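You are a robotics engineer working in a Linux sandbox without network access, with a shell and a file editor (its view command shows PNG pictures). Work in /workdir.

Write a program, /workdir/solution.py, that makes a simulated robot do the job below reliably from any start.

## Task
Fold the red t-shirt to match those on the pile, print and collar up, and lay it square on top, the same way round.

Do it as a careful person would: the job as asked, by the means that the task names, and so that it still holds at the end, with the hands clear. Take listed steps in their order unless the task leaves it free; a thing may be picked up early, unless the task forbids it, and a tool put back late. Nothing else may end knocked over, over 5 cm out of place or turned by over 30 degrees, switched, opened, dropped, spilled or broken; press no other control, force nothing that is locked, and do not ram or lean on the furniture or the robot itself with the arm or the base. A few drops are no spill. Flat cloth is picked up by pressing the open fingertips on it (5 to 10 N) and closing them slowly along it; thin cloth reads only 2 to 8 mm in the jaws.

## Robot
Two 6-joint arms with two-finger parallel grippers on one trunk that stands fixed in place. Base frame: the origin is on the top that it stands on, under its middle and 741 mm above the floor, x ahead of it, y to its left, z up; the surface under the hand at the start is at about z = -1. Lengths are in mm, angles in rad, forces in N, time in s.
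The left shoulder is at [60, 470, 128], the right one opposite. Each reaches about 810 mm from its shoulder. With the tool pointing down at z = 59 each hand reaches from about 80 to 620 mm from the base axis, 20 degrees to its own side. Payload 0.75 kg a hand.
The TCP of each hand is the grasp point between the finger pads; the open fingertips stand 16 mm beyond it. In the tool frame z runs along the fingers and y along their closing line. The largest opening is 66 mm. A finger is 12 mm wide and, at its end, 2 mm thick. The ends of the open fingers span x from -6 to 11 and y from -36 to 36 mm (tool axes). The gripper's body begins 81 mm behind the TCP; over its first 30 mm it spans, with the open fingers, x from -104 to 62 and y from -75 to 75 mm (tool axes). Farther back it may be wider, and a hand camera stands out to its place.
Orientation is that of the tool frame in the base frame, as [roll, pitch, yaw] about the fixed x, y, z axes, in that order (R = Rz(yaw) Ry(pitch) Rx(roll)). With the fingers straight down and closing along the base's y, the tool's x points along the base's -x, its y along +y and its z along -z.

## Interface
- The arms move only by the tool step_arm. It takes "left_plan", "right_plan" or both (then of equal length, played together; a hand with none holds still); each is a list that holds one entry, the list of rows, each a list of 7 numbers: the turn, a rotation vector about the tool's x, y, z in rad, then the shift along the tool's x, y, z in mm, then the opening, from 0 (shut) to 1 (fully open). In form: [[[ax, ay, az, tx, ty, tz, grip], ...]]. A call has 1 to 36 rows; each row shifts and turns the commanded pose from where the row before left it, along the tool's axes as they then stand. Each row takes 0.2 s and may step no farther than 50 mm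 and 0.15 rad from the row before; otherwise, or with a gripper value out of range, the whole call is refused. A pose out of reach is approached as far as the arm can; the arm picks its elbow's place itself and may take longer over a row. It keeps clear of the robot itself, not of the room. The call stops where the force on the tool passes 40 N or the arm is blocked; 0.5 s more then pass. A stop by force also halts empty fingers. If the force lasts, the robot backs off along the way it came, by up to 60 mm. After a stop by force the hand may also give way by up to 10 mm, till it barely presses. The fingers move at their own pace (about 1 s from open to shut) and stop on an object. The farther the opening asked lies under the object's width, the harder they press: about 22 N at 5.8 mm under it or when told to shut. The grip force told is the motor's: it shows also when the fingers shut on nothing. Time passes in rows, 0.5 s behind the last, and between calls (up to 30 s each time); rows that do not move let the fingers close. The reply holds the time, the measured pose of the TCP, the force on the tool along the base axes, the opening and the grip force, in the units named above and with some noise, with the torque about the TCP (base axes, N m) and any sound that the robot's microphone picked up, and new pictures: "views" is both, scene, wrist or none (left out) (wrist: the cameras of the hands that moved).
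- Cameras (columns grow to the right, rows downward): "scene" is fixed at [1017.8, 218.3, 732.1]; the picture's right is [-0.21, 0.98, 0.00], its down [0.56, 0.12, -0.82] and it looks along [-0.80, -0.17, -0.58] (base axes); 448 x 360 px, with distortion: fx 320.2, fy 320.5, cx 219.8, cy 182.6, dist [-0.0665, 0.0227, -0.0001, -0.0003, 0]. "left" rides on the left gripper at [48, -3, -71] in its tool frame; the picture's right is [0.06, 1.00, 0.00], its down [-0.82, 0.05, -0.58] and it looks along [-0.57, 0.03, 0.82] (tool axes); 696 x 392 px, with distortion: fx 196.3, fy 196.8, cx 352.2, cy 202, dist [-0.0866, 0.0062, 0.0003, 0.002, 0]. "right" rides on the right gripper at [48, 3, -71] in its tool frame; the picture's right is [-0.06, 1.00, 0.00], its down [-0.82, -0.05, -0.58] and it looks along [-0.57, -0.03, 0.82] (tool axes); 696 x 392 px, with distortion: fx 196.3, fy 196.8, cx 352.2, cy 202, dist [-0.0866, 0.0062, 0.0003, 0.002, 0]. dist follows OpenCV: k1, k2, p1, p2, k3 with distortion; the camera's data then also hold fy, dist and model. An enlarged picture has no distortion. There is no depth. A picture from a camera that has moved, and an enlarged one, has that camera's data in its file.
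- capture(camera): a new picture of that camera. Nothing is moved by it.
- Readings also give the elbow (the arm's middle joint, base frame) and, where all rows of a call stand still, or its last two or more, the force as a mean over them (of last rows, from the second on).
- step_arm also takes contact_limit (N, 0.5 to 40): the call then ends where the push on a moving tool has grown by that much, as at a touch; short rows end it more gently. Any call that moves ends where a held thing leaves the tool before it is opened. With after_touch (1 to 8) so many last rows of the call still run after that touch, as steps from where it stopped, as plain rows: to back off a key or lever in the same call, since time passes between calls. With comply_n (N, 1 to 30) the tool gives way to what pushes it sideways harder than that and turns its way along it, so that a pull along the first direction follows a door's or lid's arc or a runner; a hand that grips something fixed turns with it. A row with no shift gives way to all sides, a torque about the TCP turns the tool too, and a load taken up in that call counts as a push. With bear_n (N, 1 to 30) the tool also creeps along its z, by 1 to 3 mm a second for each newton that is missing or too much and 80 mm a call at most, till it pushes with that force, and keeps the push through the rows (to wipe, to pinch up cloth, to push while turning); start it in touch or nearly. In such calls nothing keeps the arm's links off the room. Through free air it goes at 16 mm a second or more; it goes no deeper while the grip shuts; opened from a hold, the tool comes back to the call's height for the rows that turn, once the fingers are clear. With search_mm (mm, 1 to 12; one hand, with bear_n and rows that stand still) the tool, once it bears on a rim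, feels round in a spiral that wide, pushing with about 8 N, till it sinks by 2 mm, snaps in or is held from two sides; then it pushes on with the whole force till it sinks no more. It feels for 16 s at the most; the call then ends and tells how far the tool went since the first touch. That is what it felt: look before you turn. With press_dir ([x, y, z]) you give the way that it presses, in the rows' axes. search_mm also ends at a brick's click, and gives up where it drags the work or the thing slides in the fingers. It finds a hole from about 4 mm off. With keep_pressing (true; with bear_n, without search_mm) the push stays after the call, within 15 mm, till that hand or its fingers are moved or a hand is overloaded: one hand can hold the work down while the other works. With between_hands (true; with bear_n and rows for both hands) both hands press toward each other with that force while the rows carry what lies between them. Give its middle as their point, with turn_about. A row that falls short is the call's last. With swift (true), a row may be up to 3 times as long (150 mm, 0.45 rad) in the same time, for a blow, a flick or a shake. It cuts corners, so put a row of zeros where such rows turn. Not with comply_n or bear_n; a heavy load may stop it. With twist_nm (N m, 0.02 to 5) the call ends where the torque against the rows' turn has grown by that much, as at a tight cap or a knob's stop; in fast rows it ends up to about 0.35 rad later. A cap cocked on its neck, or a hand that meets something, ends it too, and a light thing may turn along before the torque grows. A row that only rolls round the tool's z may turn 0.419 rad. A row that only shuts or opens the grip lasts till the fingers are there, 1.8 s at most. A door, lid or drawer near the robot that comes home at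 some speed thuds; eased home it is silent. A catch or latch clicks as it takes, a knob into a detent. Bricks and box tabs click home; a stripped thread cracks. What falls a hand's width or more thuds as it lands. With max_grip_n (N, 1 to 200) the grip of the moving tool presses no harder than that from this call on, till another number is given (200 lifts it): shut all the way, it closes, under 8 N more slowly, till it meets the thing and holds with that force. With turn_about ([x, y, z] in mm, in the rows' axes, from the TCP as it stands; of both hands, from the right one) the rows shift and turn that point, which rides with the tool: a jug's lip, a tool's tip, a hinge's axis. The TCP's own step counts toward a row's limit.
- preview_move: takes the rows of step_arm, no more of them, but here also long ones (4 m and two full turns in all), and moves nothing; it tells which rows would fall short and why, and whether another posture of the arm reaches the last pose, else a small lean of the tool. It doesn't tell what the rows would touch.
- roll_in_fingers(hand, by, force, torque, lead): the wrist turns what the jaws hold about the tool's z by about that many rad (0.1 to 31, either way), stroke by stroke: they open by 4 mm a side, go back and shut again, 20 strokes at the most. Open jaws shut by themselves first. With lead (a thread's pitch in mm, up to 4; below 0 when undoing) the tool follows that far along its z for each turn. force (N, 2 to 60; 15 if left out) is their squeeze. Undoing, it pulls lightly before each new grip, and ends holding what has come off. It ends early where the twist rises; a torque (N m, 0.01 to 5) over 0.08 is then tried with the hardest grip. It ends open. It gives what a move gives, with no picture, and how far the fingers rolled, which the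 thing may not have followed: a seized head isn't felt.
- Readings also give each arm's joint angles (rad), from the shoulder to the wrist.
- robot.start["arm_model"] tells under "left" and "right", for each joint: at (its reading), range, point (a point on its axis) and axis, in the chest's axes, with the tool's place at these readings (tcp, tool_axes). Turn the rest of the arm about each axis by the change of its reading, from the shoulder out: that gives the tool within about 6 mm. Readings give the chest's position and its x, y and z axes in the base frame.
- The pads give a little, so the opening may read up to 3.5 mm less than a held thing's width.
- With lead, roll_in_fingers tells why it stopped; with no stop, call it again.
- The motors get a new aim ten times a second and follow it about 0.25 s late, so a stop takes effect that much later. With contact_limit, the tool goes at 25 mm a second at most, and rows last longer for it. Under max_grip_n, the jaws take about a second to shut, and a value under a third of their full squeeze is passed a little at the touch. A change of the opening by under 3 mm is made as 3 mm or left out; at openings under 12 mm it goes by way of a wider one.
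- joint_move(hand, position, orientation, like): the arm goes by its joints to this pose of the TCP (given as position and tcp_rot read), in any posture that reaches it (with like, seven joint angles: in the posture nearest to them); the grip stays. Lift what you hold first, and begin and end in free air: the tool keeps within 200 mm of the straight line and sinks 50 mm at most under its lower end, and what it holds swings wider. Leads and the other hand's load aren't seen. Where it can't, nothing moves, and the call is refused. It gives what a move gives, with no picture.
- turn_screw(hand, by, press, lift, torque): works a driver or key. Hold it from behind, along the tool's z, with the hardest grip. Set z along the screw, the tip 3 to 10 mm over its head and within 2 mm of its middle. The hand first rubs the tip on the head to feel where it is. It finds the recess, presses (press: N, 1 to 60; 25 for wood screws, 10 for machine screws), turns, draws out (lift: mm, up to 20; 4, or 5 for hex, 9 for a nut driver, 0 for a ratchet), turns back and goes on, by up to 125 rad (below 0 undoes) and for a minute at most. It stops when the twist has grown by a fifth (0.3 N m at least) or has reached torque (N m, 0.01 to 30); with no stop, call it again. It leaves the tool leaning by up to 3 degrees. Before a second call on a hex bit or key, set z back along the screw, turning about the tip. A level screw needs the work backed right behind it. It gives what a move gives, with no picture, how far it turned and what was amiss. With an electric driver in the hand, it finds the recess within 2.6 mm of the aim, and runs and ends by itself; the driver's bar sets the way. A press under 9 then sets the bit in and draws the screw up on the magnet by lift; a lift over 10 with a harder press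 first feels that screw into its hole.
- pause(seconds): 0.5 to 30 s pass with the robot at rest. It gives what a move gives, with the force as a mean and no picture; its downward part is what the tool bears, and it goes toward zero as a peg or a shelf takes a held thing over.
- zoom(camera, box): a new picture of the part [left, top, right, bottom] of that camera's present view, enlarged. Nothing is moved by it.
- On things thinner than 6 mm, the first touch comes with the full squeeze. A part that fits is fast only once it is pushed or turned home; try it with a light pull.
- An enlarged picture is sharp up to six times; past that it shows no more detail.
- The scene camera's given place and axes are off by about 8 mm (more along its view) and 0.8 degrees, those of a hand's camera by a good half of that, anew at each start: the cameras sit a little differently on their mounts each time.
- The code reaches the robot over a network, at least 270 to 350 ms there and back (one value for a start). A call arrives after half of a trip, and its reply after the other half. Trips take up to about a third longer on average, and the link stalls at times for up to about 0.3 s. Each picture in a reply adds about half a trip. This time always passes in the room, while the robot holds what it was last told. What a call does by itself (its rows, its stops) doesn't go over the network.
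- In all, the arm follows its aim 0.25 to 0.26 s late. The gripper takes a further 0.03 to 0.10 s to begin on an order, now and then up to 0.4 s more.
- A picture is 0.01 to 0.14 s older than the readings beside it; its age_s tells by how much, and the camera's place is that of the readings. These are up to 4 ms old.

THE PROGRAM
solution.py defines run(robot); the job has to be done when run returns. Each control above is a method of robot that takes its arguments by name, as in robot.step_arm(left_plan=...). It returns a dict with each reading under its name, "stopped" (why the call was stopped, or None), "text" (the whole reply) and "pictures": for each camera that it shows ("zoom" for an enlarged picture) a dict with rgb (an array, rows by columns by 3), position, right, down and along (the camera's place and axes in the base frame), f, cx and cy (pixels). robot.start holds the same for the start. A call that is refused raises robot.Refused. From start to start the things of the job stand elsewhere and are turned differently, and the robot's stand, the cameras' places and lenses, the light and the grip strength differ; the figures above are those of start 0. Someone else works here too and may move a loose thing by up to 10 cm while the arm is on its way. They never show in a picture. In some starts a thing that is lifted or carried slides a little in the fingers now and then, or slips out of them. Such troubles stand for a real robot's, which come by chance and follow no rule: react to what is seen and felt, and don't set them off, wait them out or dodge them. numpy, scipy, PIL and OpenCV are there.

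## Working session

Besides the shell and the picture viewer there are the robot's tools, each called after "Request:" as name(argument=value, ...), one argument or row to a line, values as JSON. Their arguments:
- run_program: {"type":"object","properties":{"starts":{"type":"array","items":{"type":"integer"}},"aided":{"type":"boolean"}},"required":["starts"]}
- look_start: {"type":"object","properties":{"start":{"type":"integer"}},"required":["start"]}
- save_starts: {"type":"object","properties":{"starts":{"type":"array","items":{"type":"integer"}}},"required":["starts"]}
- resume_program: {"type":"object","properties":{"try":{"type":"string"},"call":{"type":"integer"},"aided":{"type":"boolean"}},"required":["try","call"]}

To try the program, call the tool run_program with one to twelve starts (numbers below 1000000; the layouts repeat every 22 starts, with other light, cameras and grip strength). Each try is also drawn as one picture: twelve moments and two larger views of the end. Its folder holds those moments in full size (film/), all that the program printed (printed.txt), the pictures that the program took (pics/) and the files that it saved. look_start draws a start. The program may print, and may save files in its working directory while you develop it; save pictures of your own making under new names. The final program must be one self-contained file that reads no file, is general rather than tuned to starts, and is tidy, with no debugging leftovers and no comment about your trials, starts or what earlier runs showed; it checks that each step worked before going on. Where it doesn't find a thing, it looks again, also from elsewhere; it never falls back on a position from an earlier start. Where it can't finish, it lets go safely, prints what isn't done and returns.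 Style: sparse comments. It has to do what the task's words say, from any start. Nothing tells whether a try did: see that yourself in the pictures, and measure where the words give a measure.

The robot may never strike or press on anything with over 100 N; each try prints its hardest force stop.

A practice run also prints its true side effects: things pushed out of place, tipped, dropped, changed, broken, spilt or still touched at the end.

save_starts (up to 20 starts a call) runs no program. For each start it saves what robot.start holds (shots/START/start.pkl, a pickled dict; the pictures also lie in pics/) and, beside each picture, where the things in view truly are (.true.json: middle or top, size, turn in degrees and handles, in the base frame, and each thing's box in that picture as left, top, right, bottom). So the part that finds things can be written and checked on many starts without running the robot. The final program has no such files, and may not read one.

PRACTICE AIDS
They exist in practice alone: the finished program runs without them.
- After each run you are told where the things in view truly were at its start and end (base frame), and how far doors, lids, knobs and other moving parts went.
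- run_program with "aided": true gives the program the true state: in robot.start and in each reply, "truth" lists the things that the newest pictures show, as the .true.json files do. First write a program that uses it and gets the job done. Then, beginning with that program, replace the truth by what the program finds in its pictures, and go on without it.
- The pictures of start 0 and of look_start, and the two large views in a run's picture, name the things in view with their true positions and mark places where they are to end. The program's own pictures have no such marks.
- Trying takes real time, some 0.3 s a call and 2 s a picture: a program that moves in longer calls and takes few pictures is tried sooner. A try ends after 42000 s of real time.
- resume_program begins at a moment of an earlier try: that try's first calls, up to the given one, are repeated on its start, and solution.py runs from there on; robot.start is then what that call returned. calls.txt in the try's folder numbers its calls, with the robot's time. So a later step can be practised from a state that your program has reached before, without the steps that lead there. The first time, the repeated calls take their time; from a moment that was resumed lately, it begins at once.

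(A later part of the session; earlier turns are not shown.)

```bash
cd /workdir && wc -l src/* && cat src/a_arm.py
```

```text
  282 src/a_arm.py
  376 src/b_see.py
  295 src/c_work.py
  464 src/d_job.py
  110 src/z_dbg.py
 1527 total
"""Spread a crumpled t-shirt, fold it like those on the pile and lay it on top of them.

Lengths are in mm and angles in rad, in the base frame. A hand's state is the array
[x, y, z, yaw, lean x, lean y, opening] of its fingertips: they point down, turned by yaw, then tipped toward lean.
"""
import itertools

import cv2
import numpy as np
from scipy import ndimage
from scipy.optimize import minimize
from scipy.spatial.transform import Rotation
from scipy.stats import theilslopes

HANDS = ("left", "right")
SIDE = {"left": 1, "right": -1}
SHOULDER = {h: np.array([60.0, 470.0 * SIDE[h], 128.0]) for h in HANDS}
UPPER_ARM, FOREARM, HAND, CRANK = 305.9, 300.0, 216.0, 0.196
STRETCHED = 598.0
JOINT_MIN = np.array([-3.0, -1.75, 0.08, -2.9, 0.2, -2.98])
JOINT_MAX = np.array([3.0, 1.2, 3.05, 2.9, 2.14, 2.98])
FINGERTIP, JAWS = 16.0, 66.0
DOWN = np.diag([-1.0, 1.0, -1.0])
HAND_BALLS = np.array([[0, 25, -26, 16], [0, -25, -26, 16], [0, 35, -71, 28], [0, -35, -71, 28],
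                       [0, 50, -116, 32], [0, -50, -116, 32], [36, 0, -116, 30], [-72, 0, -121, 38],
                       [0, 0, -166, 45], [0, 0, -216, 42]], float)
STAND_BALLS = np.array([[0, 0, 20, 58]] + [[0, 0, z, 40 if z < 130 else 25] for z in range(70, 900, 30)]
                       + [[x, y * side, 15, 35] for side in (1, -1) for along in range(0, 170, 24)
                          for x, y in ((140 - along, 387), (140, 387 + along))], float)


class Setback(Exception):
    """A step did not work, and the shirt has to be looked at again."""


def wrap(angle):
    return (angle + np.pi) % (2 * np.pi) - np.pi


def heading(angle):
    return np.array([np.cos(angle), np.sin(angle)])


def angle_of(v):
    return np.arctan2(v[1], v[0])


def unit(v):
    return v / max(np.linalg.norm(v), 1e-9)


def rot_y(a):
    return np.array([[np.cos(a), 0, np.sin(a)], [0, 1, 0], [-np.sin(a), 0, np.cos(a)]])


def rot_z(a):
    return np.array([[np.cos(a), -np.sin(a), 0], [np.sin(a), np.cos(a), 0], [0, 0, 1]])


# ---------------------------------------------------------------- arm geometry

def lean_matrix(lean):
    turn = rot_z(angle_of(lean))
    return turn @ rot_y(-np.hypot(*lean)) @ turn.T


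def tool_axes(state):
    return lean_matrix(state[4:6]) @ rot_z(state[3]) @ DOWN


def bearing(hand, point):
    return angle_of(np.asarray(point[:2]) - SHOULDER[hand][:2])


def reach(hand, points):
    return np.linalg.norm(np.asarray(points)[..., :2] - SHOULDER[hand][:2], axis=-1)


def state_of(hand, point, axes, opening):
    lean = unit(axes[:2, 2]) * np.arccos(np.clip(-axes[2, 2], -1, 1))
    ahead = bearing(hand, point)
    yaw = ahead + wrap(angle_of((lean_matrix(lean).T @ axes @ DOWN)[:, 0]) - ahead)
    return np.array([*point, yaw, *lean, opening])


def forward(hand, q):
    """A point on each joint's axis, those axes, the fingertips and the tool's axes."""
    waist = rot_z(q[0])
    fore = waist @ rot_y(q[1] + q[2])
    tool = fore @ rot_z(q[3]) @ rot_y(q[4])
    elbow = SHOULDER[hand] + UPPER_ARM * (waist @ rot_y(q[1] + CRANK))[:, 2]
    wrist = elbow + FOREARM * fore[:, 2]
    points = np.array([SHOULDER[hand], SHOULDER[hand], elbow, wrist, wrist, wrist])
    axes = np.array([waist[:, 2], waist[:, 1], waist[:, 1], fore[:, 2], tool[:, 1], tool[:, 2]])
    return points, axes, wrist + HAND * tool[:, 2], tool @ rot_z(q[5])


def inverse(hand, state, spare=0.0):
    """Joint angles for a state, or None. With spare = 1 they keep a little way from all limits."""
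    tool = tool_axes(state)
    wrist = state[:3] - HAND * tool[:, 2] - SHOULDER[hand]
    span = np.linalg.norm(wrist)
    if not 90 < span < STRETCHED - 8 * spare or np.hypot(*wrist[:2]) < 50:
        return None
    line = np.arccos(wrist[2] / span)
    upper = line - np.arccos((UPPER_ARM ** 2 + span ** 2 - FOREARM ** 2) / (2 * UPPER_ARM * span))
    fore = line + np.arccos((FOREARM ** 2 + span ** 2 - UPPER_ARM ** 2) / (2 * FOREARM * span))
    m = (rot_z(angle_of(wrist)) @ rot_y(fore)).T @ tool
    q = np.array([angle_of(wrist), upper - CRANK, fore - upper + CRANK, angle_of(m[:, 2]),
                  np.arccos(np.clip(m[2, 2], -1, 1)), np.arctan2(m[2, 1], -m[2, 0])])
    return q if np.all((q > JOINT_MIN + 0.04 * spare) & (q < JOINT_MAX - 0.04 * spare)) else None


def reaching(hand, point, yaw, opening, lean=(0, 0)):
    """The state at a point that leans as wished, and to or from the shoulder only as far as the arm needs."""
    ahead = bearing(hand, point)
    for away, roll in itertools.product(sorted(np.arange(-15, 45) * 0.04, key=abs), (2.8, 2.6, 2.4)):
        state = np.array([*point, ahead + np.clip(yaw - ahead, -roll, roll), *(lean + away * heading(ahead)), opening])
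        if inverse(hand, state, 1) is not None:
            return state
    raise Setback(f"the {hand} hand cannot reach {np.round(point)}")


def shifted(state, by=(0, 0, 0), opening=None):
    return np.array([*(state[:3] + by), *state[3:6], state[6] if opening is None else opening])


def drawn_in(hand, state, farthest=775.0):
    away = state[:3] - SHOULDER[hand]
    return shifted(state, -unit(away) * max(np.linalg.norm(away) - farthest, 0))


def gap(a, b):
    return (np.linalg.norm(a[:, None, :3] - b[:, :3], axis=2) - a[:, None, 3] - b[:, 3]).min()


def arm_balls(hand, state, obstacles):
    """Balls that cover the hand and forearm, or None if they are out of reach or touch something."""
    q = inverse(hand, state)
    if q is None:
        return None
    joints = forward(hand, q)[0]
    tool = np.c_[state[:3] + HAND_BALLS[:, :3] @ tool_axes(state).T, HAND_BALLS[:, 3]]
    balls = np.r_[tool, np.c_[np.linspace(joints[2], joints[3], 8)[:-1], np.full(7, 38)]]
    own = np.r_[np.c_[np.linspace(joints[1], joints[2], 6), [55, 35, 30, 30, 30, 35]],
                [[*SHOULDER[hand][:2] - [10, 0], 25, 125]]]
    clear = min(gap(balls, obstacles), gap(tool, own), (tool[4:, 2] - tool[4:, 3]).min())
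    return balls if clear > 5 else None


def joint_readings(hand, reply):
    mirror = -SIDE[hand]
    return np.delete(reply[hand + "_joint angles"], 2) * [mirror, 1, 1, mirror, 1, mirror]


def read_pose(hand, reply):
    axes = Rotation.from_euler("xyz", reply[hand + "_tcp_rot"]).as_matrix()
    return reply[hand + "_position"] + FINGERTIP * axes[:, 2], axes


def joint_effect(hand, q, point):
    """Shift of a point on the tool, and turn of the tool, for a small turn of each joint (6 x 6)."""
    points, axes = forward(hand, q)[:2]
    return np.c_[np.cross(axes, point - points), axes].T


class Arms:
    """Moves the hands through true states, allowing for the joints' zero offsets."""

    def __init__(self, robot):
        self.robot = robot
        self.reply = robot.start
        self.offsets = {h: np.zeros(6) for h in HANDS}
        self.obstacles = STAND_BALLS
        self.aim, self.state = {}, {}
        for h in HANDS:
            self.restart(h, min(self.width(h) / JAWS, 1.0))

    def width(self, hand):
        return self.reply[hand + "_gripper_width"]

    def true_state(self, hand, pose, opening):
        error = joint_effect(hand, joint_readings(hand, self.reply), pose[0]) @ self.offsets[hand]
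        return state_of(hand, pose[0] + error[:3], Rotation.from_rotvec(error[3:]).as_matrix() @ pose[1], opening)

    def measured(self, hand):
        return self.true_state(hand, read_pose(hand, self.reply), self.state[hand][6])

    def restart(self, hand, opening):
        self.aim[hand] = read_pose(hand, self.reply)
        self.state[hand] = self.true_state(hand, self.aim[hand], opening)

    def resync(self):
        """Where a free, lightly loaded hand rests far from its aim, a stop has left the robot with another aim."""
        for h in HANDS:
            (point, axes), (aim_point, aim_axes) = read_pose(h, self.reply), self.aim[h]
            if np.linalg.norm(point - aim_point) > 8 or Rotation.from_matrix(axes.T @ aim_axes).magnitude() > 0.04:
                dbg("RESYNC", h, point - aim_point)  #D
                self.restart(h, self.state[h][6])

    def set_offsets(self, offsets):
        self.offsets = offsets
        self.state = {h: self.true_state(h, self.aim[h], self.state[h][6]) for h in HANDS}

    def divide(self, stops, start, step, turn):
        rows = [dict(start or self.state)]
        for stop in stops:
            first = rows[-1]
            change = {h: stop.get(h, first[h]) - first[h] for h in HANDS}
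            need = [max(np.linalg.norm(d[:3]) / stop.get("step", step), self.swing(first[h], d) / turn)
                    for h, d in change.items()]
            count = max(int(np.ceil(max(need))), stop.get("rows", 1))
            rows += [{h: first[h] + change[h] * (i + 1) / count for h in HANDS} for i in range(count)]
        return rows[1:]

    def path(self, stops, start=None):
        """States of both hands, row by row. A stop may give its own "step" or its least number of "rows"."""
        rows = [{h: s if inverse(h, s) is not None else reaching(h, s[:3], s[3], s[6], s[4:6]) for h, s in row.items()}
                for row in self.divide(stops, start, 46.0, 0.135)]
        return self.divide(rows, start, 46.5, 0.14)

    @staticmethod
    def swing(state, change):
        axes = np.array([tool_axes(state + change * k) for k in np.linspace(0, 1, 7)])
        return 6 * Rotation.from_matrix(axes[:-1].transpose(0, 2, 1) @ axes[1:]).magnitude().max()

    def fits(self, states, apart=12):
        balls = [arm_balls(h, states[h], self.obstacles) for h in HANDS if h in states]
        return all(b is not None for b in balls) and (len(balls) < 2 or gap(*balls) > apart)

    def is_free(self, stops, start=None):
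        try:
            return all(self.fits(stop) for stop in stops) and all(self.fits(row) for row in self.path(stops, start))
        except Setback:
            return False

    def command(self, hand, state):
        q = inverse(hand, state)
        error = joint_effect(hand, joint_readings(hand, self.reply) if q is None else q, state[:3]) @ self.offsets[hand]
        return state[:3] - error[:3], Rotation.from_rotvec(-error[3:]).as_matrix() @ tool_axes(state)

    def encode(self, rows, hands):
        """The robot's plans for states that follow one another, and the poses in which they end."""
        plans, aim = {h + "_plan": [[]] for h in hands}, dict(self.aim)
        for row, h in itertools.product(rows, hands):
            (p0, r0), (p1, r1) = aim[h], self.command(h, row[h])
            shift = r0.T @ (p1 - p0 - FINGERTIP * (r1 - r0)[:, 2])
            numbers = [*Rotation.from_matrix(r0.T @ r1).as_rotvec(), *shift, np.clip(row[h][6], 0, 1)]
            plans[h + "_plan"][0].append([float(n) for n in numbers])
            aim[h] = p1, r1
        return plans, aim

    def run(self, stops, **options):
        """Plays the stops, and returns why the robot ended them early, or None."""
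        hands = [h for h in HANDS if any(h in stop for stop in stops)]
        rows = self.path(stops)
        while rows:
            now, rows = rows[:36], rows[36:]
            plans, aim = self.encode(now, hands)
            self.reply = self.robot.step_arm(**plans, **options | ({"views": "none"} if rows else {}))
            self.aim, self.state = aim, dict(now[-1])
            dbg_move(self, hands, len(now))  #D
            why = self.reply["stopped"] or ("out of reach" if "out of reach" in self.reply["text"] else None)
            if why:
                for h in hands:
                    self.restart(h, min(self.width(h) / JAWS, 1.0) if self.width(h) > 18 else 0.0)
                return why
        return None

    def move(self, *stops, **options):
        why = self.run(stops, **options)
        if why:
            raise Setback(f"a move ended early: {why}")

    def travel(self, goal, **options):
        """Takes empty hands to their goals by the first of a few simple routes that is free."""
        single = [{h: s} for h, s in goal.items()]
        back = {h: reaching(h, [300, 330 * SIDE[h], 260], s[3], s[6]) for h, s in goal.items()}
        routes = [[goal], single, single[::-1]] + [[{**goal, h: s}, goal] for h, s in back.items()] + [[back, goal]]
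        self.move(*next((r for r in routes if self.is_free(r)), routes[-1]), **options)
```

```bash
cd /workdir && cat src/b_see.py
```

```text
# ---------------------------------------------------------------- pictures

CELL = 2.5
CORNER = np.array([-150.0, -780.0])
GRID = CORNER + CELL * np.stack(np.indices((360, 625)), axis=-1)


def disc(radius):
    size = 2 * int(round(radius / CELL)) + 1
    return cv2.getStructuringElement(cv2.MORPH_ELLIPSE, (size, size))


def morph(mask, operation, radius):
    return cv2.morphologyEx(mask.astype(np.uint8), operation, disc(radius)) > 0


def area(mask):
    return mask.sum() * CELL ** 2


def sample(image, points):
    """Values of a map of the table at points."""
    cells = np.moveaxis((np.atleast_2d(points) - CORNER) / CELL, -1, 0)
    return ndimage.map_coordinates(np.asarray(image, np.float32), cells, order=1, mode="nearest")


def depth_in(mask):
    """Distance to the mask's border: above zero inside, below zero outside."""
    inner, outer = (cv2.distanceTransform(m.astype(np.uint8), cv2.DIST_L2, 5) for m in (mask, ~mask))
    return CELL * np.where(mask, inner - 0.5, 0.5 - outer).clip(-999, 999)


def blobs(mask, least_area):
    labels, count = ndimage.label(mask)
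    areas = np.bincount(labels.ravel(), minlength=count + 1)[1:] * CELL ** 2
    return [labels == i + 1 for i in np.argsort(-areas) if areas[i] > least_area]


def outline(mask):
    contours = cv2.findContours(mask.astype(np.uint8), cv2.RETR_EXTERNAL, cv2.CHAIN_APPROX_NONE)[0]
    return CORNER + CELL * max(contours, key=len)[:, 0, ::-1]


class View:
    """One picture, sorted into kinds of pixels, with the camera's place."""

    def __init__(self, camera, reply):
        self.data = data = reply["pictures"][camera]
        self.camera = camera
        self.given = np.array(data["position"], float), np.stack([data[k] for k in ("right", "down", "along")], axis=1)
        self.position, self.axes = self.given

        # How the camera's pose depends on the 30 errors: joints and camera mount of each hand, scene camera.
        self.effect = np.zeros((6, 30))
        if camera in HANDS:
            first = 12 * HANDS.index(camera)
            self.effect[:, first:first + 6] = joint_effect(camera, joint_readings(camera, reply), self.position)
            self.effect[:, first + 6:first + 12] = np.kron(np.eye(2), read_pose(camera, reply)[1])
        else:
            self.effect[:, 24:] = np.eye(6)

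        rgb = np.asarray(data["rgb"], np.float32)
        red, green, blue = cv2.split(np.log(cv2.GaussianBlur(rgb, (0, 0), 0.8) + 8))
        redness = red - green - 0.6 * (green - blue)
        self.grey = np.log(rgb.mean(axis=2) + 5)
        self.yellow = green - blue
        self.cloth = self.ink = dyed = morph((redness > 0.33) & (red > np.log(42)), cv2.MORPH_OPEN, CELL)
        if dyed.any():
            pale = ~dyed & (green > np.median(green[dyed]) + 0.35) & (green - blue < np.median((green - blue)[dyed]) + 0.04)
            between, patches = morph(dyed, cv2.MORPH_CLOSE, 14 * CELL), ndimage.label(pale)[0]
            enclosed = np.bincount(patches.ravel(), between.ravel()) > 0.3 * np.bincount(patches.ravel())
            self.ink = pale & (between | enclosed[patches])
            self.cloth = ndimage.binary_fill_holes(morph(dyed | self.ink, cv2.MORPH_CLOSE, CELL))
        warm = cv2.GaussianBlur(red - blue, (0, 0), 1.3) > 0.25
        self.wood = morph(warm & (abs(redness - 0.03) < 0.15) & (red > np.log(55)), cv2.MORPH_CLOSE, CELL) & ~self.cloth
        dark = morph((red < np.log(85)) & (red - blue < 0.22), cv2.MORPH_OPEN, CELL)
        dark |= morph((red < np.log(62)) & ~dyed, cv2.MORPH_OPEN, 3 * CELL)
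        self.clear = ~ndimage.binary_fill_holes(morph(dark, cv2.MORPH_DILATE, 3 * CELL))

    def correct(self, errors):
        change = self.effect @ errors
        self.position = self.given[0] + change[:3]
        self.axes = Rotation.from_rotvec(change[3:]).as_matrix() @ self.given[1]
        return self

    def pixels(self, points):
        local = (points - self.position) @ self.axes
        x, y = (local[..., i] / np.maximum(local[..., 2], 1e-3) for i in (0, 1))
        k1, k2, p1, p2, k3 = self.data["dist"]
        r2 = np.minimum(x * x + y * y, 9)
        scale = 1 + r2 * (k1 + r2 * (k2 + r2 * k3))
        u = self.data["cx"] + self.data["f"] * (x * scale + 2 * p1 * x * y + p2 * (r2 + 2 * x * x))
        v = self.data["cy"] + self.data["fy"] * (y * scale + 2 * p2 * x * y + p1 * (r2 + 2 * y * y))
        return [np.where(r2 < 9, w, -99).astype(np.float32) for w in (u, v)]

    def from_above(self, height, *layers):
        """Layers of the picture as maps of a level plane, and last how steeply each cell is seen."""
        points = np.dstack([GRID, np.full(GRID.shape[:2], height)])
        u, v = self.pixels(points)
        steep = (self.position[2] - height) / np.linalg.norm(points - self.position, axis=2)
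        return [cv2.remap(layer.astype(np.float32), u, v, cv2.INTER_LINEAR) for layer in layers] + [steep]


# ---------------------------------------------------------------- calibration on the table's grain

def grain(view, height):
    grey, wood, steep = view.from_above(height, view.grey, morph(view.wood, cv2.MORPH_ERODE, 2 * CELL))
    seen = morph((wood > 0.99) & (steep > 0.5), cv2.MORPH_ERODE, 8).astype(np.float32)
    fine, coarse = (cv2.GaussianBlur(grey * seen, (0, 0), s) / (cv2.GaussianBlur(seen, (0, 0), s) + 1e-6)
                    for s in (0.8, 5))
    return np.clip(fine - coarse, -0.12, 0.12) * seen, seen


def match_grain(one, other, search, half=16):
    """Yields a place in one map, the same place in the other, and a weight matrix for their difference."""
    shared = cv2.blur(one[1] * other[1], (2 * half, 2 * half))[half:-half:20, half:-half:20]
    padded = np.pad(other[0], search)
    for i, j in 20 * np.argwhere(shared > 0.8):
        size = 2 * (half + search)
        score = cv2.matchTemplate(padded[i:i + size, j:j + size], one[0][i:i + 2 * half, j:j + 2 * half],
                                  cv2.TM_CCORR_NORMED)
        a, b = np.unravel_index(score.argmax(), score.shape)
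        if not 0.5 < score[a, b] < 0.999 or min(a, b) < 1 or max(a, b) >= 2 * search:
            continue
        s = score[a - 1:a + 2, b - 1:b + 2].astype(float)
        mixed = (s[0, 2] + s[2, 0] - s[0, 0] - s[2, 2]) / 4
        curve = np.array([[2 * s[1, 1] - s[0, 1] - s[2, 1], mixed], [mixed, 2 * s[1, 1] - s[1, 0] - s[1, 2]]])
        if np.linalg.eigvalsh(curve)[0] > 2e-3:
            fine = np.linalg.solve(curve, [(s[2, 1] - s[0, 1]) / 2, (s[1, 2] - s[1, 0]) / 2]).clip(-1, 1)
            place = GRID[i + half, j + half]
            yield place, place + CELL * (fine + [a, b] - search), np.linalg.cholesky(curve / (1.05 - s[1, 1])).T


def ground_points(views, index, rays, height):
    """Where rays meet the table, and how that changes with the 30 errors and the table's height."""
    origin = np.array([v.position for v in views])[index]
    way = np.einsum("nij,nj->ni", np.array([v.axes for v in views])[index], rays)
    way *= ((height - origin[:, 2]) / way[:, 2])[:, None]
    shift = np.dstack([np.tile(np.eye(2), (len(way), 1, 1)), -way[:, :2] / way[:, 2:]])
    turn = shift @ np.stack([np.cross(e, way) for e in np.eye(3)], axis=-1)
    slope = np.dstack([shift, turn]) @ np.array([v.effect for v in views])[index]
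    return (origin + way)[:, :2], np.dstack([slope, -shift[:, :, 2]])


def calibrate(views):
    """The errors of joints and cameras, and the table's height, with which all views of the grain agree."""
    spread = np.array(([0.02] * 3 + [0.035] * 3 + [3.5] * 3 + [0.006] * 3) * 2 + [8] * 3 + [0.012] * 3 + [4.0])
    expected = np.r_[np.zeros(30), -4.0]
    x = expected.copy()
    for search, tolerances in ((22, (30, 20, 10, 10, 5, 5, 3, 3, 2)), (9, (4, 3, 2, 1, 1)), (4, (1, 1, 0.7, 0.7))):
        maps = [grain(v, x[30]) for v in views]
        found = [(a, b, (np.r_[p, x[30]] - views[a].position) @ views[a].axes,
                  (np.r_[q, x[30]] - views[b].position) @ views[b].axes, weight)
                 for a, b in itertools.combinations(range(len(views)), 2)
                 for p, q, weight in match_grain(maps[a], maps[b], search)]
        if len(found) < 100:
            break
        a, b, rays_a, rays_b, weights = (np.array(column) for column in zip(*found))
        for tolerance in tolerances:
            (p, dp), (q, dq) = ground_points(views, a, rays_a, x[30]), ground_points(views, b, rays_b, x[30])
            miss = np.einsum("nij,nj->ni", weights, p - q)
            trust = 0.15 / np.sqrt(1 + (miss ** 2).sum(axis=1) / tolerance ** 2)
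            slope = (weights @ (dp - dq) * trust[:, None, None]).reshape(-1, 31)
            x -= np.linalg.solve(slope.T @ slope + np.diag(spread ** -2),
                                 slope.T @ (miss * trust[:, None]).ravel() + (x - expected) / spread ** 2)
            for v in views:
                v.correct(x[:30])
        dbg("calibration", len(found), np.percentile(np.linalg.norm(p - q, axis=1), [25, 50, 75]).round(1), x[30].round(1))  #D
    return x[:30], x[30]


# ---------------------------------------------------------------- what lies on the table

def cloth_map(views, height):
    """Cells of a level plane that no view shows to be free of cloth, and how much print each shows."""
    red, bare, white, seen = (np.zeros(GRID.shape[:2], np.float32) for _ in range(4))
    for v in views:
        inside, ink, clear, steep = v.from_above(height, v.cloth, v.ink, v.clear)
        weight = (clear > 0.99) * np.clip((steep - 0.35) / 0.3, 0, 1)
        red += weight * (inside > 0.5)
        bare += weight * (inside <= 0.5)
        white += weight * ink
        seen += weight
    cloth = morph((red > 0.2) & (bare < 0.7) & (bare < 0.5 * red), cv2.MORPH_OPEN, CELL)
    cloth = ndimage.binary_fill_holes(morph(cloth, cv2.MORPH_CLOSE, 2 * CELL))
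    return cloth, white / (seen + 1e-6)


def is_missing(view, mask, height):
    """Whether a hand's camera shows bare table well inside the rim of a mask."""
    wood, steep = view.from_above(height, view.wood & view.clear)
    bare, depth = blobs((wood > 0.9) & (steep > 0.5), 8000), depth_in(mask)
    return view.camera in HANDS and any(area(patch & (depth > 16)) > 600 for patch in bare)


class Box:
    """A rectangle on the table. Its "up" points to the collar; own coordinates are (across, up)."""

    def __init__(self, centre, angle, width=0.0, length=0.0):
        self.centre, self.angle, self.width, self.length = np.array(centre, float), angle, width, length
        self.up, self.across = heading(angle), heading(angle - np.pi / 2)

    def place(self, own):
        return self.centre + np.asarray(own) @ [self.across, self.up]

    def own(self, points):
        return (points - self.centre) @ np.transpose([self.across, self.up])

    def carried_to(self, pose):
        box = Box(pose.centre, pose.angle, self.width, self.length)
        box.height, box.mask, box.print = self.height, box.distance(GRID) < 0, box.place(self.own(self.print))
        return box

    def distance(self, points):
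        beyond = abs(self.own(points)) - [self.width / 2, self.length / 2]
        return np.linalg.norm(np.maximum(beyond, 0), axis=-1) + np.minimum(beyond.max(axis=-1), 0)


def find_table(views, height):
    """The rectangle that holds the most of the table's colour and the least of any other."""
    votes, weights = np.zeros((2, *GRID.shape[:2]), np.float32)
    middle = Box([280, 0], 0, 700, 300).distance(GRID) < 0
    for hand in HANDS:
        maps = [v.from_above(height, v.yellow, v.clear & ~v.cloth) for v in views if v.camera == hand]
        maps = [(yellow, (clear > 0.99) * (steep > 0.45) * steep ** 2) for yellow, clear, steep in maps]
        usual = np.median(np.concatenate([yellow[middle & (weight > 0)] for yellow, weight in maps]))
        for yellow, weight in maps:
            votes += weight * np.clip(0.17 - abs(yellow - usual), -0.05, 0.05)
            weights += weight
    votes = (votes / (weights + 0.1) - 0.002).ravel()
    fits = []
    for angle in np.radians(np.arange(-30, 31)):
        frame = Box([0, 0], angle)
        across, ahead = (frame.own(GRID).reshape(-1, 2) // 5).astype(int).T
        front, right, left = (np.cumsum(np.bincount(index[part], votes[part])) for index, part in (
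            (ahead, (ahead > 35) & (abs(across) < 100)), (across, (ahead > 35) & (ahead < 90) & (across > 0)),
            (-across, (ahead > 35) & (ahead < 90) & (across < 0))))
        low, high = 5 * np.array([-left.argmax(), -10]), 5 * np.array([right.argmax() + 1, front.argmax() + 1])
        fits.append(Box(frame.place((low + high) / 2), angle, *(high - low)))
    return max(fits, key=lambda box: votes[((box.distance(GRID) < 0) & (GRID[..., 0] > 175)).ravel()].sum())


def is_walled(views, table, height):
    """Whether the dark skirting of a wall, rather than the floor, shows past the table's far edge."""
    inner, outer = (table.place(np.linspace([-400, table.length / 2 + d], [400, table.length / 2 + d], 41)) for d in (-25, 18))
    darker = []
    for v in views:
        grey, wood, _ = v.from_above(height, v.grey, v.wood)
        darker += list((sample(grey, outer) < sample(grey, inner) - 0.2)[(sample(wood, inner) > 0.9) & (sample(grey, outer) > 1)])
    return sum(darker) >= len(darker) / 2


def fit_box(mask, rough_angle):
    """The rectangle whose sides run along most of a mask's outline."""
    edge = outline(mask)
    best = None
    for angle in rough_angle + np.radians(np.arange(-40, 41)):
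        frame = Box(edge.mean(axis=0), angle)
        own = frame.own(edge)
        bounds = np.percentile(own, [10, 90], axis=0).ravel()
        values = own[:, [0, 1, 0, 1]]
        for _ in range(2):
            nearest = abs(values - bounds).argmin(axis=1)
            bounds = np.array([np.median(values[nearest == k, k]) if (nearest == k).any() else bounds[k] for k in range(4)])
        cost = np.log1p((abs(values - bounds).min(axis=1) / 6) ** 2).mean()
        if best is None or cost < best[0]:
            best = cost, Box(frame.place((bounds[:2] + bounds[2:]) / 2), angle, *(bounds[2:] - bounds[:2] + CELL))
    return best[1]


def print_height(views, region, table):
    """The height at which the views agree best on the print inside a region."""
    def agreement(height):
        points = np.c_[GRID[region], np.full(region.sum(), height)][None, :30000]
        ink, seen = np.array([cv2.remap(np.dstack([v.ink, v.clear]).astype(np.float32), *v.pixels(points), cv2.INTER_LINEAR)[0]
                              for v in views if v.ink.any()]).transpose(2, 0, 1)
        return np.triu(ink @ ink.T, 1).sum() / (np.triu(ink @ seen.T + seen @ ink.T, 1).sum() + 1)
    return max(table + np.arange(4, 100, 2), key=agreement) if any(v.ink.any() for v in views) else table


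def print_frame(ink, region, rough_angle):
    """The middle of the print, turned so that the rows of its letters run across."""
    points, weights = GRID[region & (ink > 0.2)], ink[region & (ink > 0.2)]

    def sharpness(angle):
        up = points @ heading(angle)
        rows = np.bincount((up - up.min() + 12).astype(int), weights, 400)
        return (ndimage.gaussian_filter1d(rows, 3, order=1) ** 2).sum()

    frame = Box(np.average(points, axis=0, weights=weights), max(rough_angle + np.radians(np.arange(-25, 26)), key=sharpness))
    low, high = np.percentile(frame.own(points)[:, 0], [3, 97])
    return Box(frame.place([(low + high) / 2, 0]), frame.angle)


def folded_top(views, blob, table, height=None, angle=None):
    """The top face of what lies folded in a blob, with its height and print, or None if it shows no print."""
    near = morph(blob, cv2.MORPH_DILATE, 15)
    height = height or print_height(views, depth_in(blob) > 0.3 * depth_in(blob).max(), table)
    ink = (cloth_map(views, height)[1] > 0.4) & near
    faces = blobs(cloth_map(views, height - 6)[0] & near, 15000)
    if area(ink) < 3000 or not faces:
        return None
    middle = GRID[ink].mean(axis=0)
    box = fit_box(faces[0], angle_of(GRID[faces[0]].mean(axis=0) - middle) if angle is None else angle)
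    box.height, box.mask, box.print = height, faces[0], middle
    return box


def tips(mask):
    """Corners that stick out of a mask, as (point, outward direction, share of a disc there that is cloth)."""
    edge = outline(mask)
    kernel = disc(45).astype(np.float32)
    share = sample(cv2.filter2D(mask.astype(np.float32), -1, kernel / kernel.sum()), edge)
    inside = GRID[mask]
    found = []
    for i in np.argsort(share):
        if share[i] < 0.42 and all(np.linalg.norm(edge[i] - t[0]) > 70 for t in found):
            near = inside[np.linalg.norm(inside - edge[i], axis=1) < 45]
            found.append((edge[i], unit(edge[i] - near.mean(axis=0)), share[i]))
    return found


class Flank:
    """One side of a spread shirt. Own coordinates run from its hem corner: (outward, toward the collar)."""

    def __init__(self, corner, angle, handed):
        self.corner, self.angle, self.handed = np.array(corner, float), angle, handed
        self.up, self.out = heading(angle), heading(angle + handed * np.pi / 2)

    def way(self, own):
        return np.asarray(own) @ [self.out, self.up]

    def place(self, own):
        return self.corner + self.way(own)

    def own(self, points):
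        return (points - self.corner) @ np.transpose([self.out, self.up])


def fit_flank(depth, rough):
    """Fits the hem and the side seam near a hem corner, and notes how well they run along the outline."""
    edges = np.r_[np.linspace([0, 15], [0, 110], 16), np.linspace([-20, 0], [-235, 0], 16)]

    def moved(x):
        return Flank(rough.corner + x[:2], rough.angle + x[2] / 150, rough.handed)

    best = minimize(lambda x: np.log1p((sample(depth, moved(x).place(edges)) / 5) ** 2).mean(), np.zeros(3),
                    method="Nelder-Mead", options={"initial_simplex": 12 * np.eye(4, 3), "xatol": 0.3, "fatol": 0.01})
    flank = moved(best.x)
    flank.misfit = np.percentile(abs(sample(depth, flank.place(edges))).reshape(2, -1), 80, axis=1).max()
    return flank


def flanks(mask, laid=None):
    """Sides of a mask that show a hem corner, a straight seam and a sleeve. Where the hem was just laid, less will do."""
    depth, found = depth_in(mask), []
    for (point, outward, _), handed in itertools.product(tips(mask), (1, -1)):
        flank = fit_flank(depth, Flank(point, angle_of(outward) - handed * 0.75 * np.pi, handed))
        out, up = flank.own(GRID[mask]).T
        lower, middle, sleeve = (up > 20) & (up < 90), abs(out + 140) < 60, (out > 22) & (up > 120)
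        if not lower.any() or not middle.any():
            continue
        flank.width, flank.length = -np.percentile(out[lower], 1), np.percentile(up[middle], 99.5)
        hem = abs(sample(depth, flank.place(np.linspace([-20, 0], [25 - flank.width, 0], 20)))).max()
        expected = laid is not None and abs(wrap(flank.angle - laid)) < 0.4 and flank.misfit < 20
        whole, straight = area(sleeve) > 700 and flank.length > BODY_LENGTH - 85, flank.misfit < 9 and hem < 20
        flank.open, flank.neat = expected or whole, whole and straight
        flank.doubt = flank.misfit + abs(flank.width - BODY_WIDTH) / 5 + 8 * (area(sleeve) < 700) + (np.percentile(up, 1) < -15) * 20
        if 235 < flank.width < 375 and flank.length > 220 and (expected or straight):
            found.append(flank)
    return sorted(found, key=lambda f: f.doubt)


def edge_near(mask, point):
    edge = ndimage.gaussian_filter1d(outline(mask), 4, axis=0, mode="wrap")
    return edge[np.linalg.norm(edge - point, axis=1).argmin()]
```

```bash
cd /workdir && cat src/c_work.py
```

```text
# ---------------------------------------------------------------- looking and handling

# Poses of the left hand as x, y, z, yaw and lean; the right hand mirrors them.
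SURVEY = [(250, 440, 270, 0, 0), (250, 300, 280, -0.7, 0), (350, 200, 400, 0, 0.6), (330, 150, 190, 0, 0),
          (330, 150, 190, 1.6, 0), (330, 400, 190, 1.6, 0), (250, 300, 280, 1.05, 0), (490, 320, 190, 0, 0)]
OVERVIEW = [(420, 280, 280, 0, 0), (210, 280, 290, 0, 0), (300, 200, 410, 2.1, 0.6)]
HOVER, BITE = 125.0, 29.0


class TipGrip:
    """The fingers close across a tip. They lean away from the heap, narrow side to it, and so take nothing else."""

    tilt, leeway, follow = 0.0, 0.8, np.zeros(3)

    def __init__(self, tip, turn):
        self.point, self.outward, self.turn = tip[0] - 17 * tip[1], tip[1], turn
        self.ways = [heading(angle_of(self.outward) + np.pi / 2)]

    def stance(self, way, skew):
        """Where the middle of the jaws comes down, and their opening."""
        return self.point, 0.72

    def dislike(self, yaw, lean):
        return 2 * abs(lean - 0.3) if heading(yaw) @ self.outward < 0 else 1.2 + 2 * abs(lean + 0.5)


class EdgeGrip:
    """One finger comes down on the point, a bite inside an edge, and the other, a little lower, beside the edge.

    They close along one of the ways, give or take leeway; afterwards the hand turns by turn.
    """

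    tilt, turn, follow = 0.06, 0.0, np.zeros(3)

    def __init__(self, point, *ways, bite=BITE, leeway=0.55):
        self.point, self.ways, self.bite, self.leeway = point, ways, bite, leeway

    def stance(self, way, skew):
        span = (self.bite + 12) / np.cos(skew)
        return self.point + span / 2 * heading(angle_of(way) + skew), span / JAWS

    @staticmethod
    def dislike(yaw, lean):
        return 2 * abs(lean)


class LayerGrip(EdgeGrip):
    """The hand follows as it closes, so the inner finger stays put while the outer one scoops up every layer."""

    tilt = 0.2

    def __init__(self, point, way, bite):
        super().__init__(point, way, bite=bite, leeway=0.3)
        self.follow = np.array([*-VAR['follow'] * way, -3])


class Bench:
    """The arms, and what they know of the table, the pile and the shirt."""

    def __init__(self, robot):
        self.robot, self.arms = robot, Arms(robot)
        self.errors, self.level = np.zeros(30), -4.0
        self.fixed = STAND_BALLS
        self.pile = self.mask = self.laid = None
        self.stacked, self.moved = False, None
        self.yaws, self.released = {}, []
        self.trim = dict.fromkeys(HANDS, 0.0)

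    def pictures(self):
        return [View(c, self.arms.reply).correct(self.errors) for c in self.arms.reply["pictures"]]

    def tour(self, poses, hands=HANDS):
        views = []
        for x, y, z, yaw, lean in poses:
            points = {h: [x, y * SIDE[h], z] for h in hands}
            self.arms.travel({h: reaching(h, p, yaw * SIDE[h], 1, lean * heading(bearing(h, p))) for h, p in points.items()},
                             views="both" if (x, y, z, yaw, lean) == poses[-1] else "wrist")
            views += self.pictures()
            if (x, y, z, yaw, lean) == OVERVIEW[1]:
                self.arms.resync()
        return views

    def survey(self):
        views = self.tour(SURVEY + OVERVIEW)
        self.errors, self.level = calibrate(views)
        self.arms.set_offsets({"left": self.errors[:6], "right": self.errors[12:18]})
        self.table = find_table(views, self.level)
        if is_walled(views, self.table, self.level):
            self.fixed = np.r_[STAND_BALLS, [[*self.table.place([0, self.table.length / 2 + 10 + 1e5]), 0, 1e5]]]
            dbg("walled")  #D
        dbg_keep("calibration", (self.errors, self.level, vars(self.table)))  #D
        latest = cloth_map(views[-7:], self.level + 6)[0]
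        dbg("stale views", [i for i, v in enumerate(views) if is_missing(v, depth_in(latest) > 10, self.level)])  #D
        self.interpret([v for v in views[:-7] if not is_missing(v, depth_in(latest) > 10, self.level)] + views[-7:])
        self.home = Box(self.pile.centre, self.pile.angle)
        self.feel_table()

    def feel_table(self):
        """Sets the fingertips gently on a bare spot, to learn at what height each hand reads the table."""
        spots = {}
        for h in HANDS:
            ring = SHOULDER[h][:2] + np.concatenate([r * heading(np.linspace(-1.5, 1.5, 41)).T for r in (290, 350, 410)])
            room = np.min([self.room(ring), -sample(depth_in(self.mask), ring), 190 - abs(ring[:, 1] * SIDE[h] - 330) / 1.5], axis=0)
            spots[h] = np.array([*ring[room.argmax()], self.level, 0, 0, 0, 0.6])
        self.arms.travel(self.over(spots, HOVER))
        self.arms.run([{h: shifted(s, (0, 0, 14)) for h, s in spots.items()} | {"step": 25},
                       {h: shifted(s, (0, 0, -12)) for h, s in spots.items()} | {"step": 1.5}], contact_limit=25)
        felt = {h: np.clip(self.arms.measured(h)[2], self.level - 9, self.level + 3) for h in HANDS}
        dbg("felt", {h: round(z - self.level, 1) for h, z in felt.items()})  #D
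        self.floor = np.mean(list(felt.values()))
        self.arms.move(self.over(spots, HOVER))

    def look(self, closely_at=None):
        views = self.tour(OVERVIEW)
        if closely_at is not None:
            x, y = closely_at
            views += self.tour([(max(x + dx, 260), max(abs(y) + dy, 60), 200, 0, 0) for dx, dy in ((-40, -90), (90, 0), (-40, 90))],
                               HANDS[:1] if y > 0 else HANDS[1:])
        self.interpret(views)

    def interpret(self, views):
        self.views = views
        self.cloth, self.ink = cloth_map(views, self.level + 6)
        tops = [folded_top(views, blob, self.level, *((self.pile.height, self.pile.angle) if self.pile else ()))
                for blob in blobs(self.cloth, 30000) if area(blob) < 90000]
        tops = [t for t in tops if t and t.height > self.level + 25 and area(t.mask ^ (t.distance(GRID) < 0)) < 0.2 * area(t.mask)
                and (self.pile is None or np.linalg.norm(t.centre - self.pile.centre) < 170)]
        if tops and self.stacked != 'unchecked':
            pile = top = tops[0]
            if self.stacked:
                pile = Box(top.place(self.under_top.centre), top.angle + self.under_top.angle, self.pile.width, self.pile.length)
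                pile.height, pile.mask, pile.print = top.height, top.mask, top.print
            if self.moved == "pile":
                self.home = Box(self.home.centre + pile.centre - self.pile.centre, self.home.angle + pile.angle - self.pile.angle)
            self.set_pile(pile)
        if self.pile is None:
            raise Setback("no pile in view")
        rest = blobs(morph(self.cloth & (self.pile.distance(GRID) > 12), cv2.MORPH_OPEN, 8), 12000)
        self.mask = rest[0] if rest else np.zeros_like(self.cloth)
        dbg("look", _n[0], "area", area(self.mask), "pile", self.pile.centre.round(), np.degrees(self.pile.angle).round(), round(self.pile.width), round(self.pile.length), round(self.pile.height - self.level), self.pile.own(self.pile.print).round())  #D
        dbg_map("look", views, self.level + 6, [self.mask], [self.pile, self.table], [t[0] for t in tips(self.mask)] if rest else [])  #D
        if not rest and not self.stacked:
            raise Setback("no shirt in view")

    def set_pile(self, pile):
        self.pile = pile
        steps = np.linspace(-0.45, 0.45, 6)
        spots = pile.place(np.array(list(itertools.product(steps * pile.width, steps * pile.length))))
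        self.arms.obstacles = np.r_[self.fixed, [[*p, pile.height - 36, 28] for p in spots]]

    def table_room(self, points):
        """How far points lie from the table's edge and the robot."""
        return np.min([-self.table.distance(points), np.linalg.norm(points, axis=-1) - 60,
                       *(Box(SHOULDER[h][:2], 0, 216, 210).distance(points) for h in HANDS)], axis=0)

    def room(self, points):
        return np.minimum(self.table_room(points), self.pile.distance(points) - 20)

    def pinches(self, hand, grip):
        """States that set both fingertips down at a grip, as (cost, state, the arm's balls)."""
        ahead = bearing(hand, grip.point)
        for (rank, way), turn, lean in itertools.product(enumerate(grip.ways), np.radians(np.arange(0, 360, 15)),
                                                         np.linspace(-0.8, 0.8, 17)):
            skew = wrap(2 * turn) / 2
            if abs(skew) > grip.leeway:
                continue
            yaw = ahead + wrap(angle_of(way) + np.pi / 2 + turn - ahead)
            middle, opening = grip.stance(way, skew)
            state = np.array([*middle, self.floor, yaw, *lean * heading(yaw) - grip.tilt * heading(angle_of(way) + skew), opening])
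            balls = None if inverse(hand, shifted(state, (0, 0, 22)), 1) is None else arm_balls(hand, state, self.arms.obstacles)
            if balls is not None:
                outward = SIDE[hand] * (yaw + grip.turn)
                twist = max(abs(outward + 0.9) - 2.6, 0) + 0.05 * abs(outward - 1.2)
                yield 0.8 * rank + 0.6 * abs(skew) / grip.leeway + grip.dislike(yaw, lean) + twist, state, balls

    def apart(self, wished, least=0.0):
        """States at the wished points that are in reach, with the wrists leaning apart as far as they need to."""
        middle = np.mean([s[:2] for s in wished.values()], axis=0)
        for kept, spread in [*itertools.product((1, 0.5, 0), least + np.arange(0, 0.7, 0.07)), (1, 0)]:
            states = {h: reaching(h, s[:3], s[3], s[6], kept * s[4:6] + spread * unit(middle - s[:2])) for h, s in wished.items()}
            if self.arms.fits(states, 22):
                break
        return states

    def holding(self, points, yaws, lean=(0, 0), spread=0.0, **pace):
        """A stop for shut hands, with heights above the table."""
        return self.apart({h: np.array([*p[:2], min(p[2] + self.floor, 235 + 1.3 * reach(h, p)), yaws[h], *lean, 0])
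                           for h, p in points.items()}, spread) | pace

    def plan(self, grips, *legs, dearest=5.0):
        """The cheapest pinch from which the hands can follow the stops that the legs give for their yaws, or None."""
        options = [(sum(o[0] for o in choice), {h: o[1] for h, o in zip(grips, choice)})
                   for choice in itertools.product(*(list(self.pinches(h, g)) for h, g in grips.items()))
                   if len(choice) < 2 or gap(choice[0][2], choice[1][2]) > 18]
        idle, tried = {h: self.aside(h) for h in HANDS if h not in grips}, []
        why = []  #D
        for cost, states in sorted(options, key=lambda o: o[0]):
            yaws = {h: s[3] + grips[h].turn for h, s in states.items()}
            if cost > dearest or len(tried) > 40 or tried.count(yaws) > 1:
                continue
            tried.append(yaws)
            try:
                stops = [self.over(states, 25)] + [stop for leg in legs for stop in leg(yaws)]
                if self.arms.is_free([self.over(states, HOVER)], idle | states) and self.arms.is_free(stops, idle | states):
                    dbg("plan", round(cost, 2), len(why), why[:1], {h: s.round(2).tolist() for h, s in states.items()})  #D
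                    return states
                why.append(dbg_why(self.arms, stops, idle | states))  #D
            except Setback as e:  #D
                why.append(str(e))  #D
            except Setback:
                pass
        dbg("no plan", (len(options), [(h, g.point.round().tolist(), len(list(self.pinches(h, g)))) for h, g in grips.items()]), *[f"\n   {np.round(list(y.values()), 1)} {w}" for y, w in zip(tried, why)][::12])  #D
        return None

    @staticmethod
    def aside(hand):
        return reaching(hand, [260, 480 * SIDE[hand], 290], 0, 1)

    def over(self, states, height, opening=None):
        return self.apart({h: shifted(s, (0, 0, height), opening) for h, s in states.items()})

    def check_unmoved(self, views):
        """Neither the shirt nor the pile may be missing where they were last seen, unless that was just looked into."""
        before, self.moved = self.moved, None
        for name, mask, height in (("pile", self.pile.mask, self.pile.height - 6), ("shirt", self.mask, self.level + 6)):
            if name != before and any(is_missing(v, mask, height) for v in views):
                self.moved = name
                raise Setback(f"the {name} has been moved")

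    def pinch(self, states, grips):
        arms = self.arms
        arms.travel({h: self.aside(h) for h in HANDS} | self.over(states, HOVER), views="wrist")
        dbg_map("hover", self.pictures(), self.level + 6, [self.mask], [s[:2] + np.outer([-1, 1], 33 * s[6] * heading(s[3] + np.pi / 2)) for s in states.values()])  #D
        self.check_unmoved(self.pictures())
        above = {h: shifted(s, (0, 0, np.sin(grips[h].tilt) * s[6] * JAWS / 2 + 14)) for h, s in states.items()}
        arms.move(self.over(states, 45), above | {"step": 16})
        down = {}
        for h, s in above.items():
            # The arm is softer the farther it reaches, so there the aim lies deeper.
            lag = arms.state[h] - arms.measured(h)
            depth = 8.5 * (reach(h, s) / 600) ** 2 - 4 * min(abs(s[4:6] @ heading(s[3])), 0.35) - min(max(lag[2], -4), 1)
            down[h] = shifted(s, (*0.7 * lag[:2].clip(-8, 8), -14 - depth))
        self.yaws = {h: s[3] + grips[h].turn for h, s in states.items()}
        rows = 6 if any(g.follow.any() for g in grips.values()) else 1
        for first in (True, False, False):
            pressed = {h: shifted(s, (0, 0, self.trim[h])) for h, s in down.items()}
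            shut = {h: shifted(s, grips[h].follow, 0) for h, s in pressed.items()}
            why = arms.run([pressed | {"rows": 6}] * first + [shut | {"rows": rows}] + [{"rows": 4}] * (rows > 1 or not first)
                           + [self.over(shut, 30)])
            if why is None or "force" not in why:
                break
            for h in down:
                self.trim[h] += 1.5 * (f"{h} hand" in why)
        for h in down:
            if arms.width(h) < 0.6:
                self.trim[h] = max(self.trim[h] - 1, -2)
        self.check_held(why)

    def check_held(self, why):
        for h in self.yaws:
            if self.arms.width(h) < 0.6:
                raise Setback(f"the {h} hand holds no cloth")
        if why:
            raise Setback(f"a move ended early: {why}")

    def carry(self, *stops, **options):
        options["views"] = "both"  #D
        self.check_held(self.arms.run(stops, **options))

    def let_go(self, onward=(0, 0), outward=0):
        """Opens the fingers, brushes the edge between them flat, and draws them out along their length."""
        states, self.yaws = {h: self.arms.state[h] for h in self.yaws}, {}
        self.released = [s[:2] for s in states.values()]
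        middle, stops = np.mean(self.released, axis=0), []
        for shift, pace in ((lambda s: (0, 0, 15 * abs(tool_axes(s)[2, 1])), {}), (lambda s: 0, {"rows": 2}),
                            (lambda s: (*onward + outward * unit(s[:2] - middle), VAR['rise']), {"step": 16}),
                            (lambda s: -40 * tool_axes(s)[:, 2], {"step": 20}), (lambda s: (0, 0, HOVER - 40), {})):
            states = self.apart({h: drawn_in(h, shifted(s, shift(s), 0.45)) for h, s in states.items()})
            stops.append(states | pace)
        self.arms.move(*stops)

    def put_down(self):
        """After a setback: lowers what is still held onto the free middle of the table, and lets go."""
        states = {h: self.arms.state[h] for h in self.yaws}
        held = [s for h, s in states.items() if self.arms.width(h) > 0.6 and s[2] > self.floor + 45]
        if held:
            shift = [300, -80 * np.sign(self.pile.centre[1])] - np.mean(held, axis=0)[:2]
            middle = np.mean(list(states.values()), axis=0)[:2]
            goals = {h: drawn_in(h, shifted(s, (*shift + 0.15 * (middle - s[:2]), 0)), 700) for h, s in states.items()}
            for h, s in goals.items():
                s[0] = max(s[0], 220)
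            self.arms.run([self.holding({h: (*s[:2], max(share * (s[2] - self.floor), 30)) for h, s in goals.items()},
                                        {h: s[3] for h, s in states.items()}, step=30) for share in (0.8, 0)])
        if states:
            self.let_go()
```

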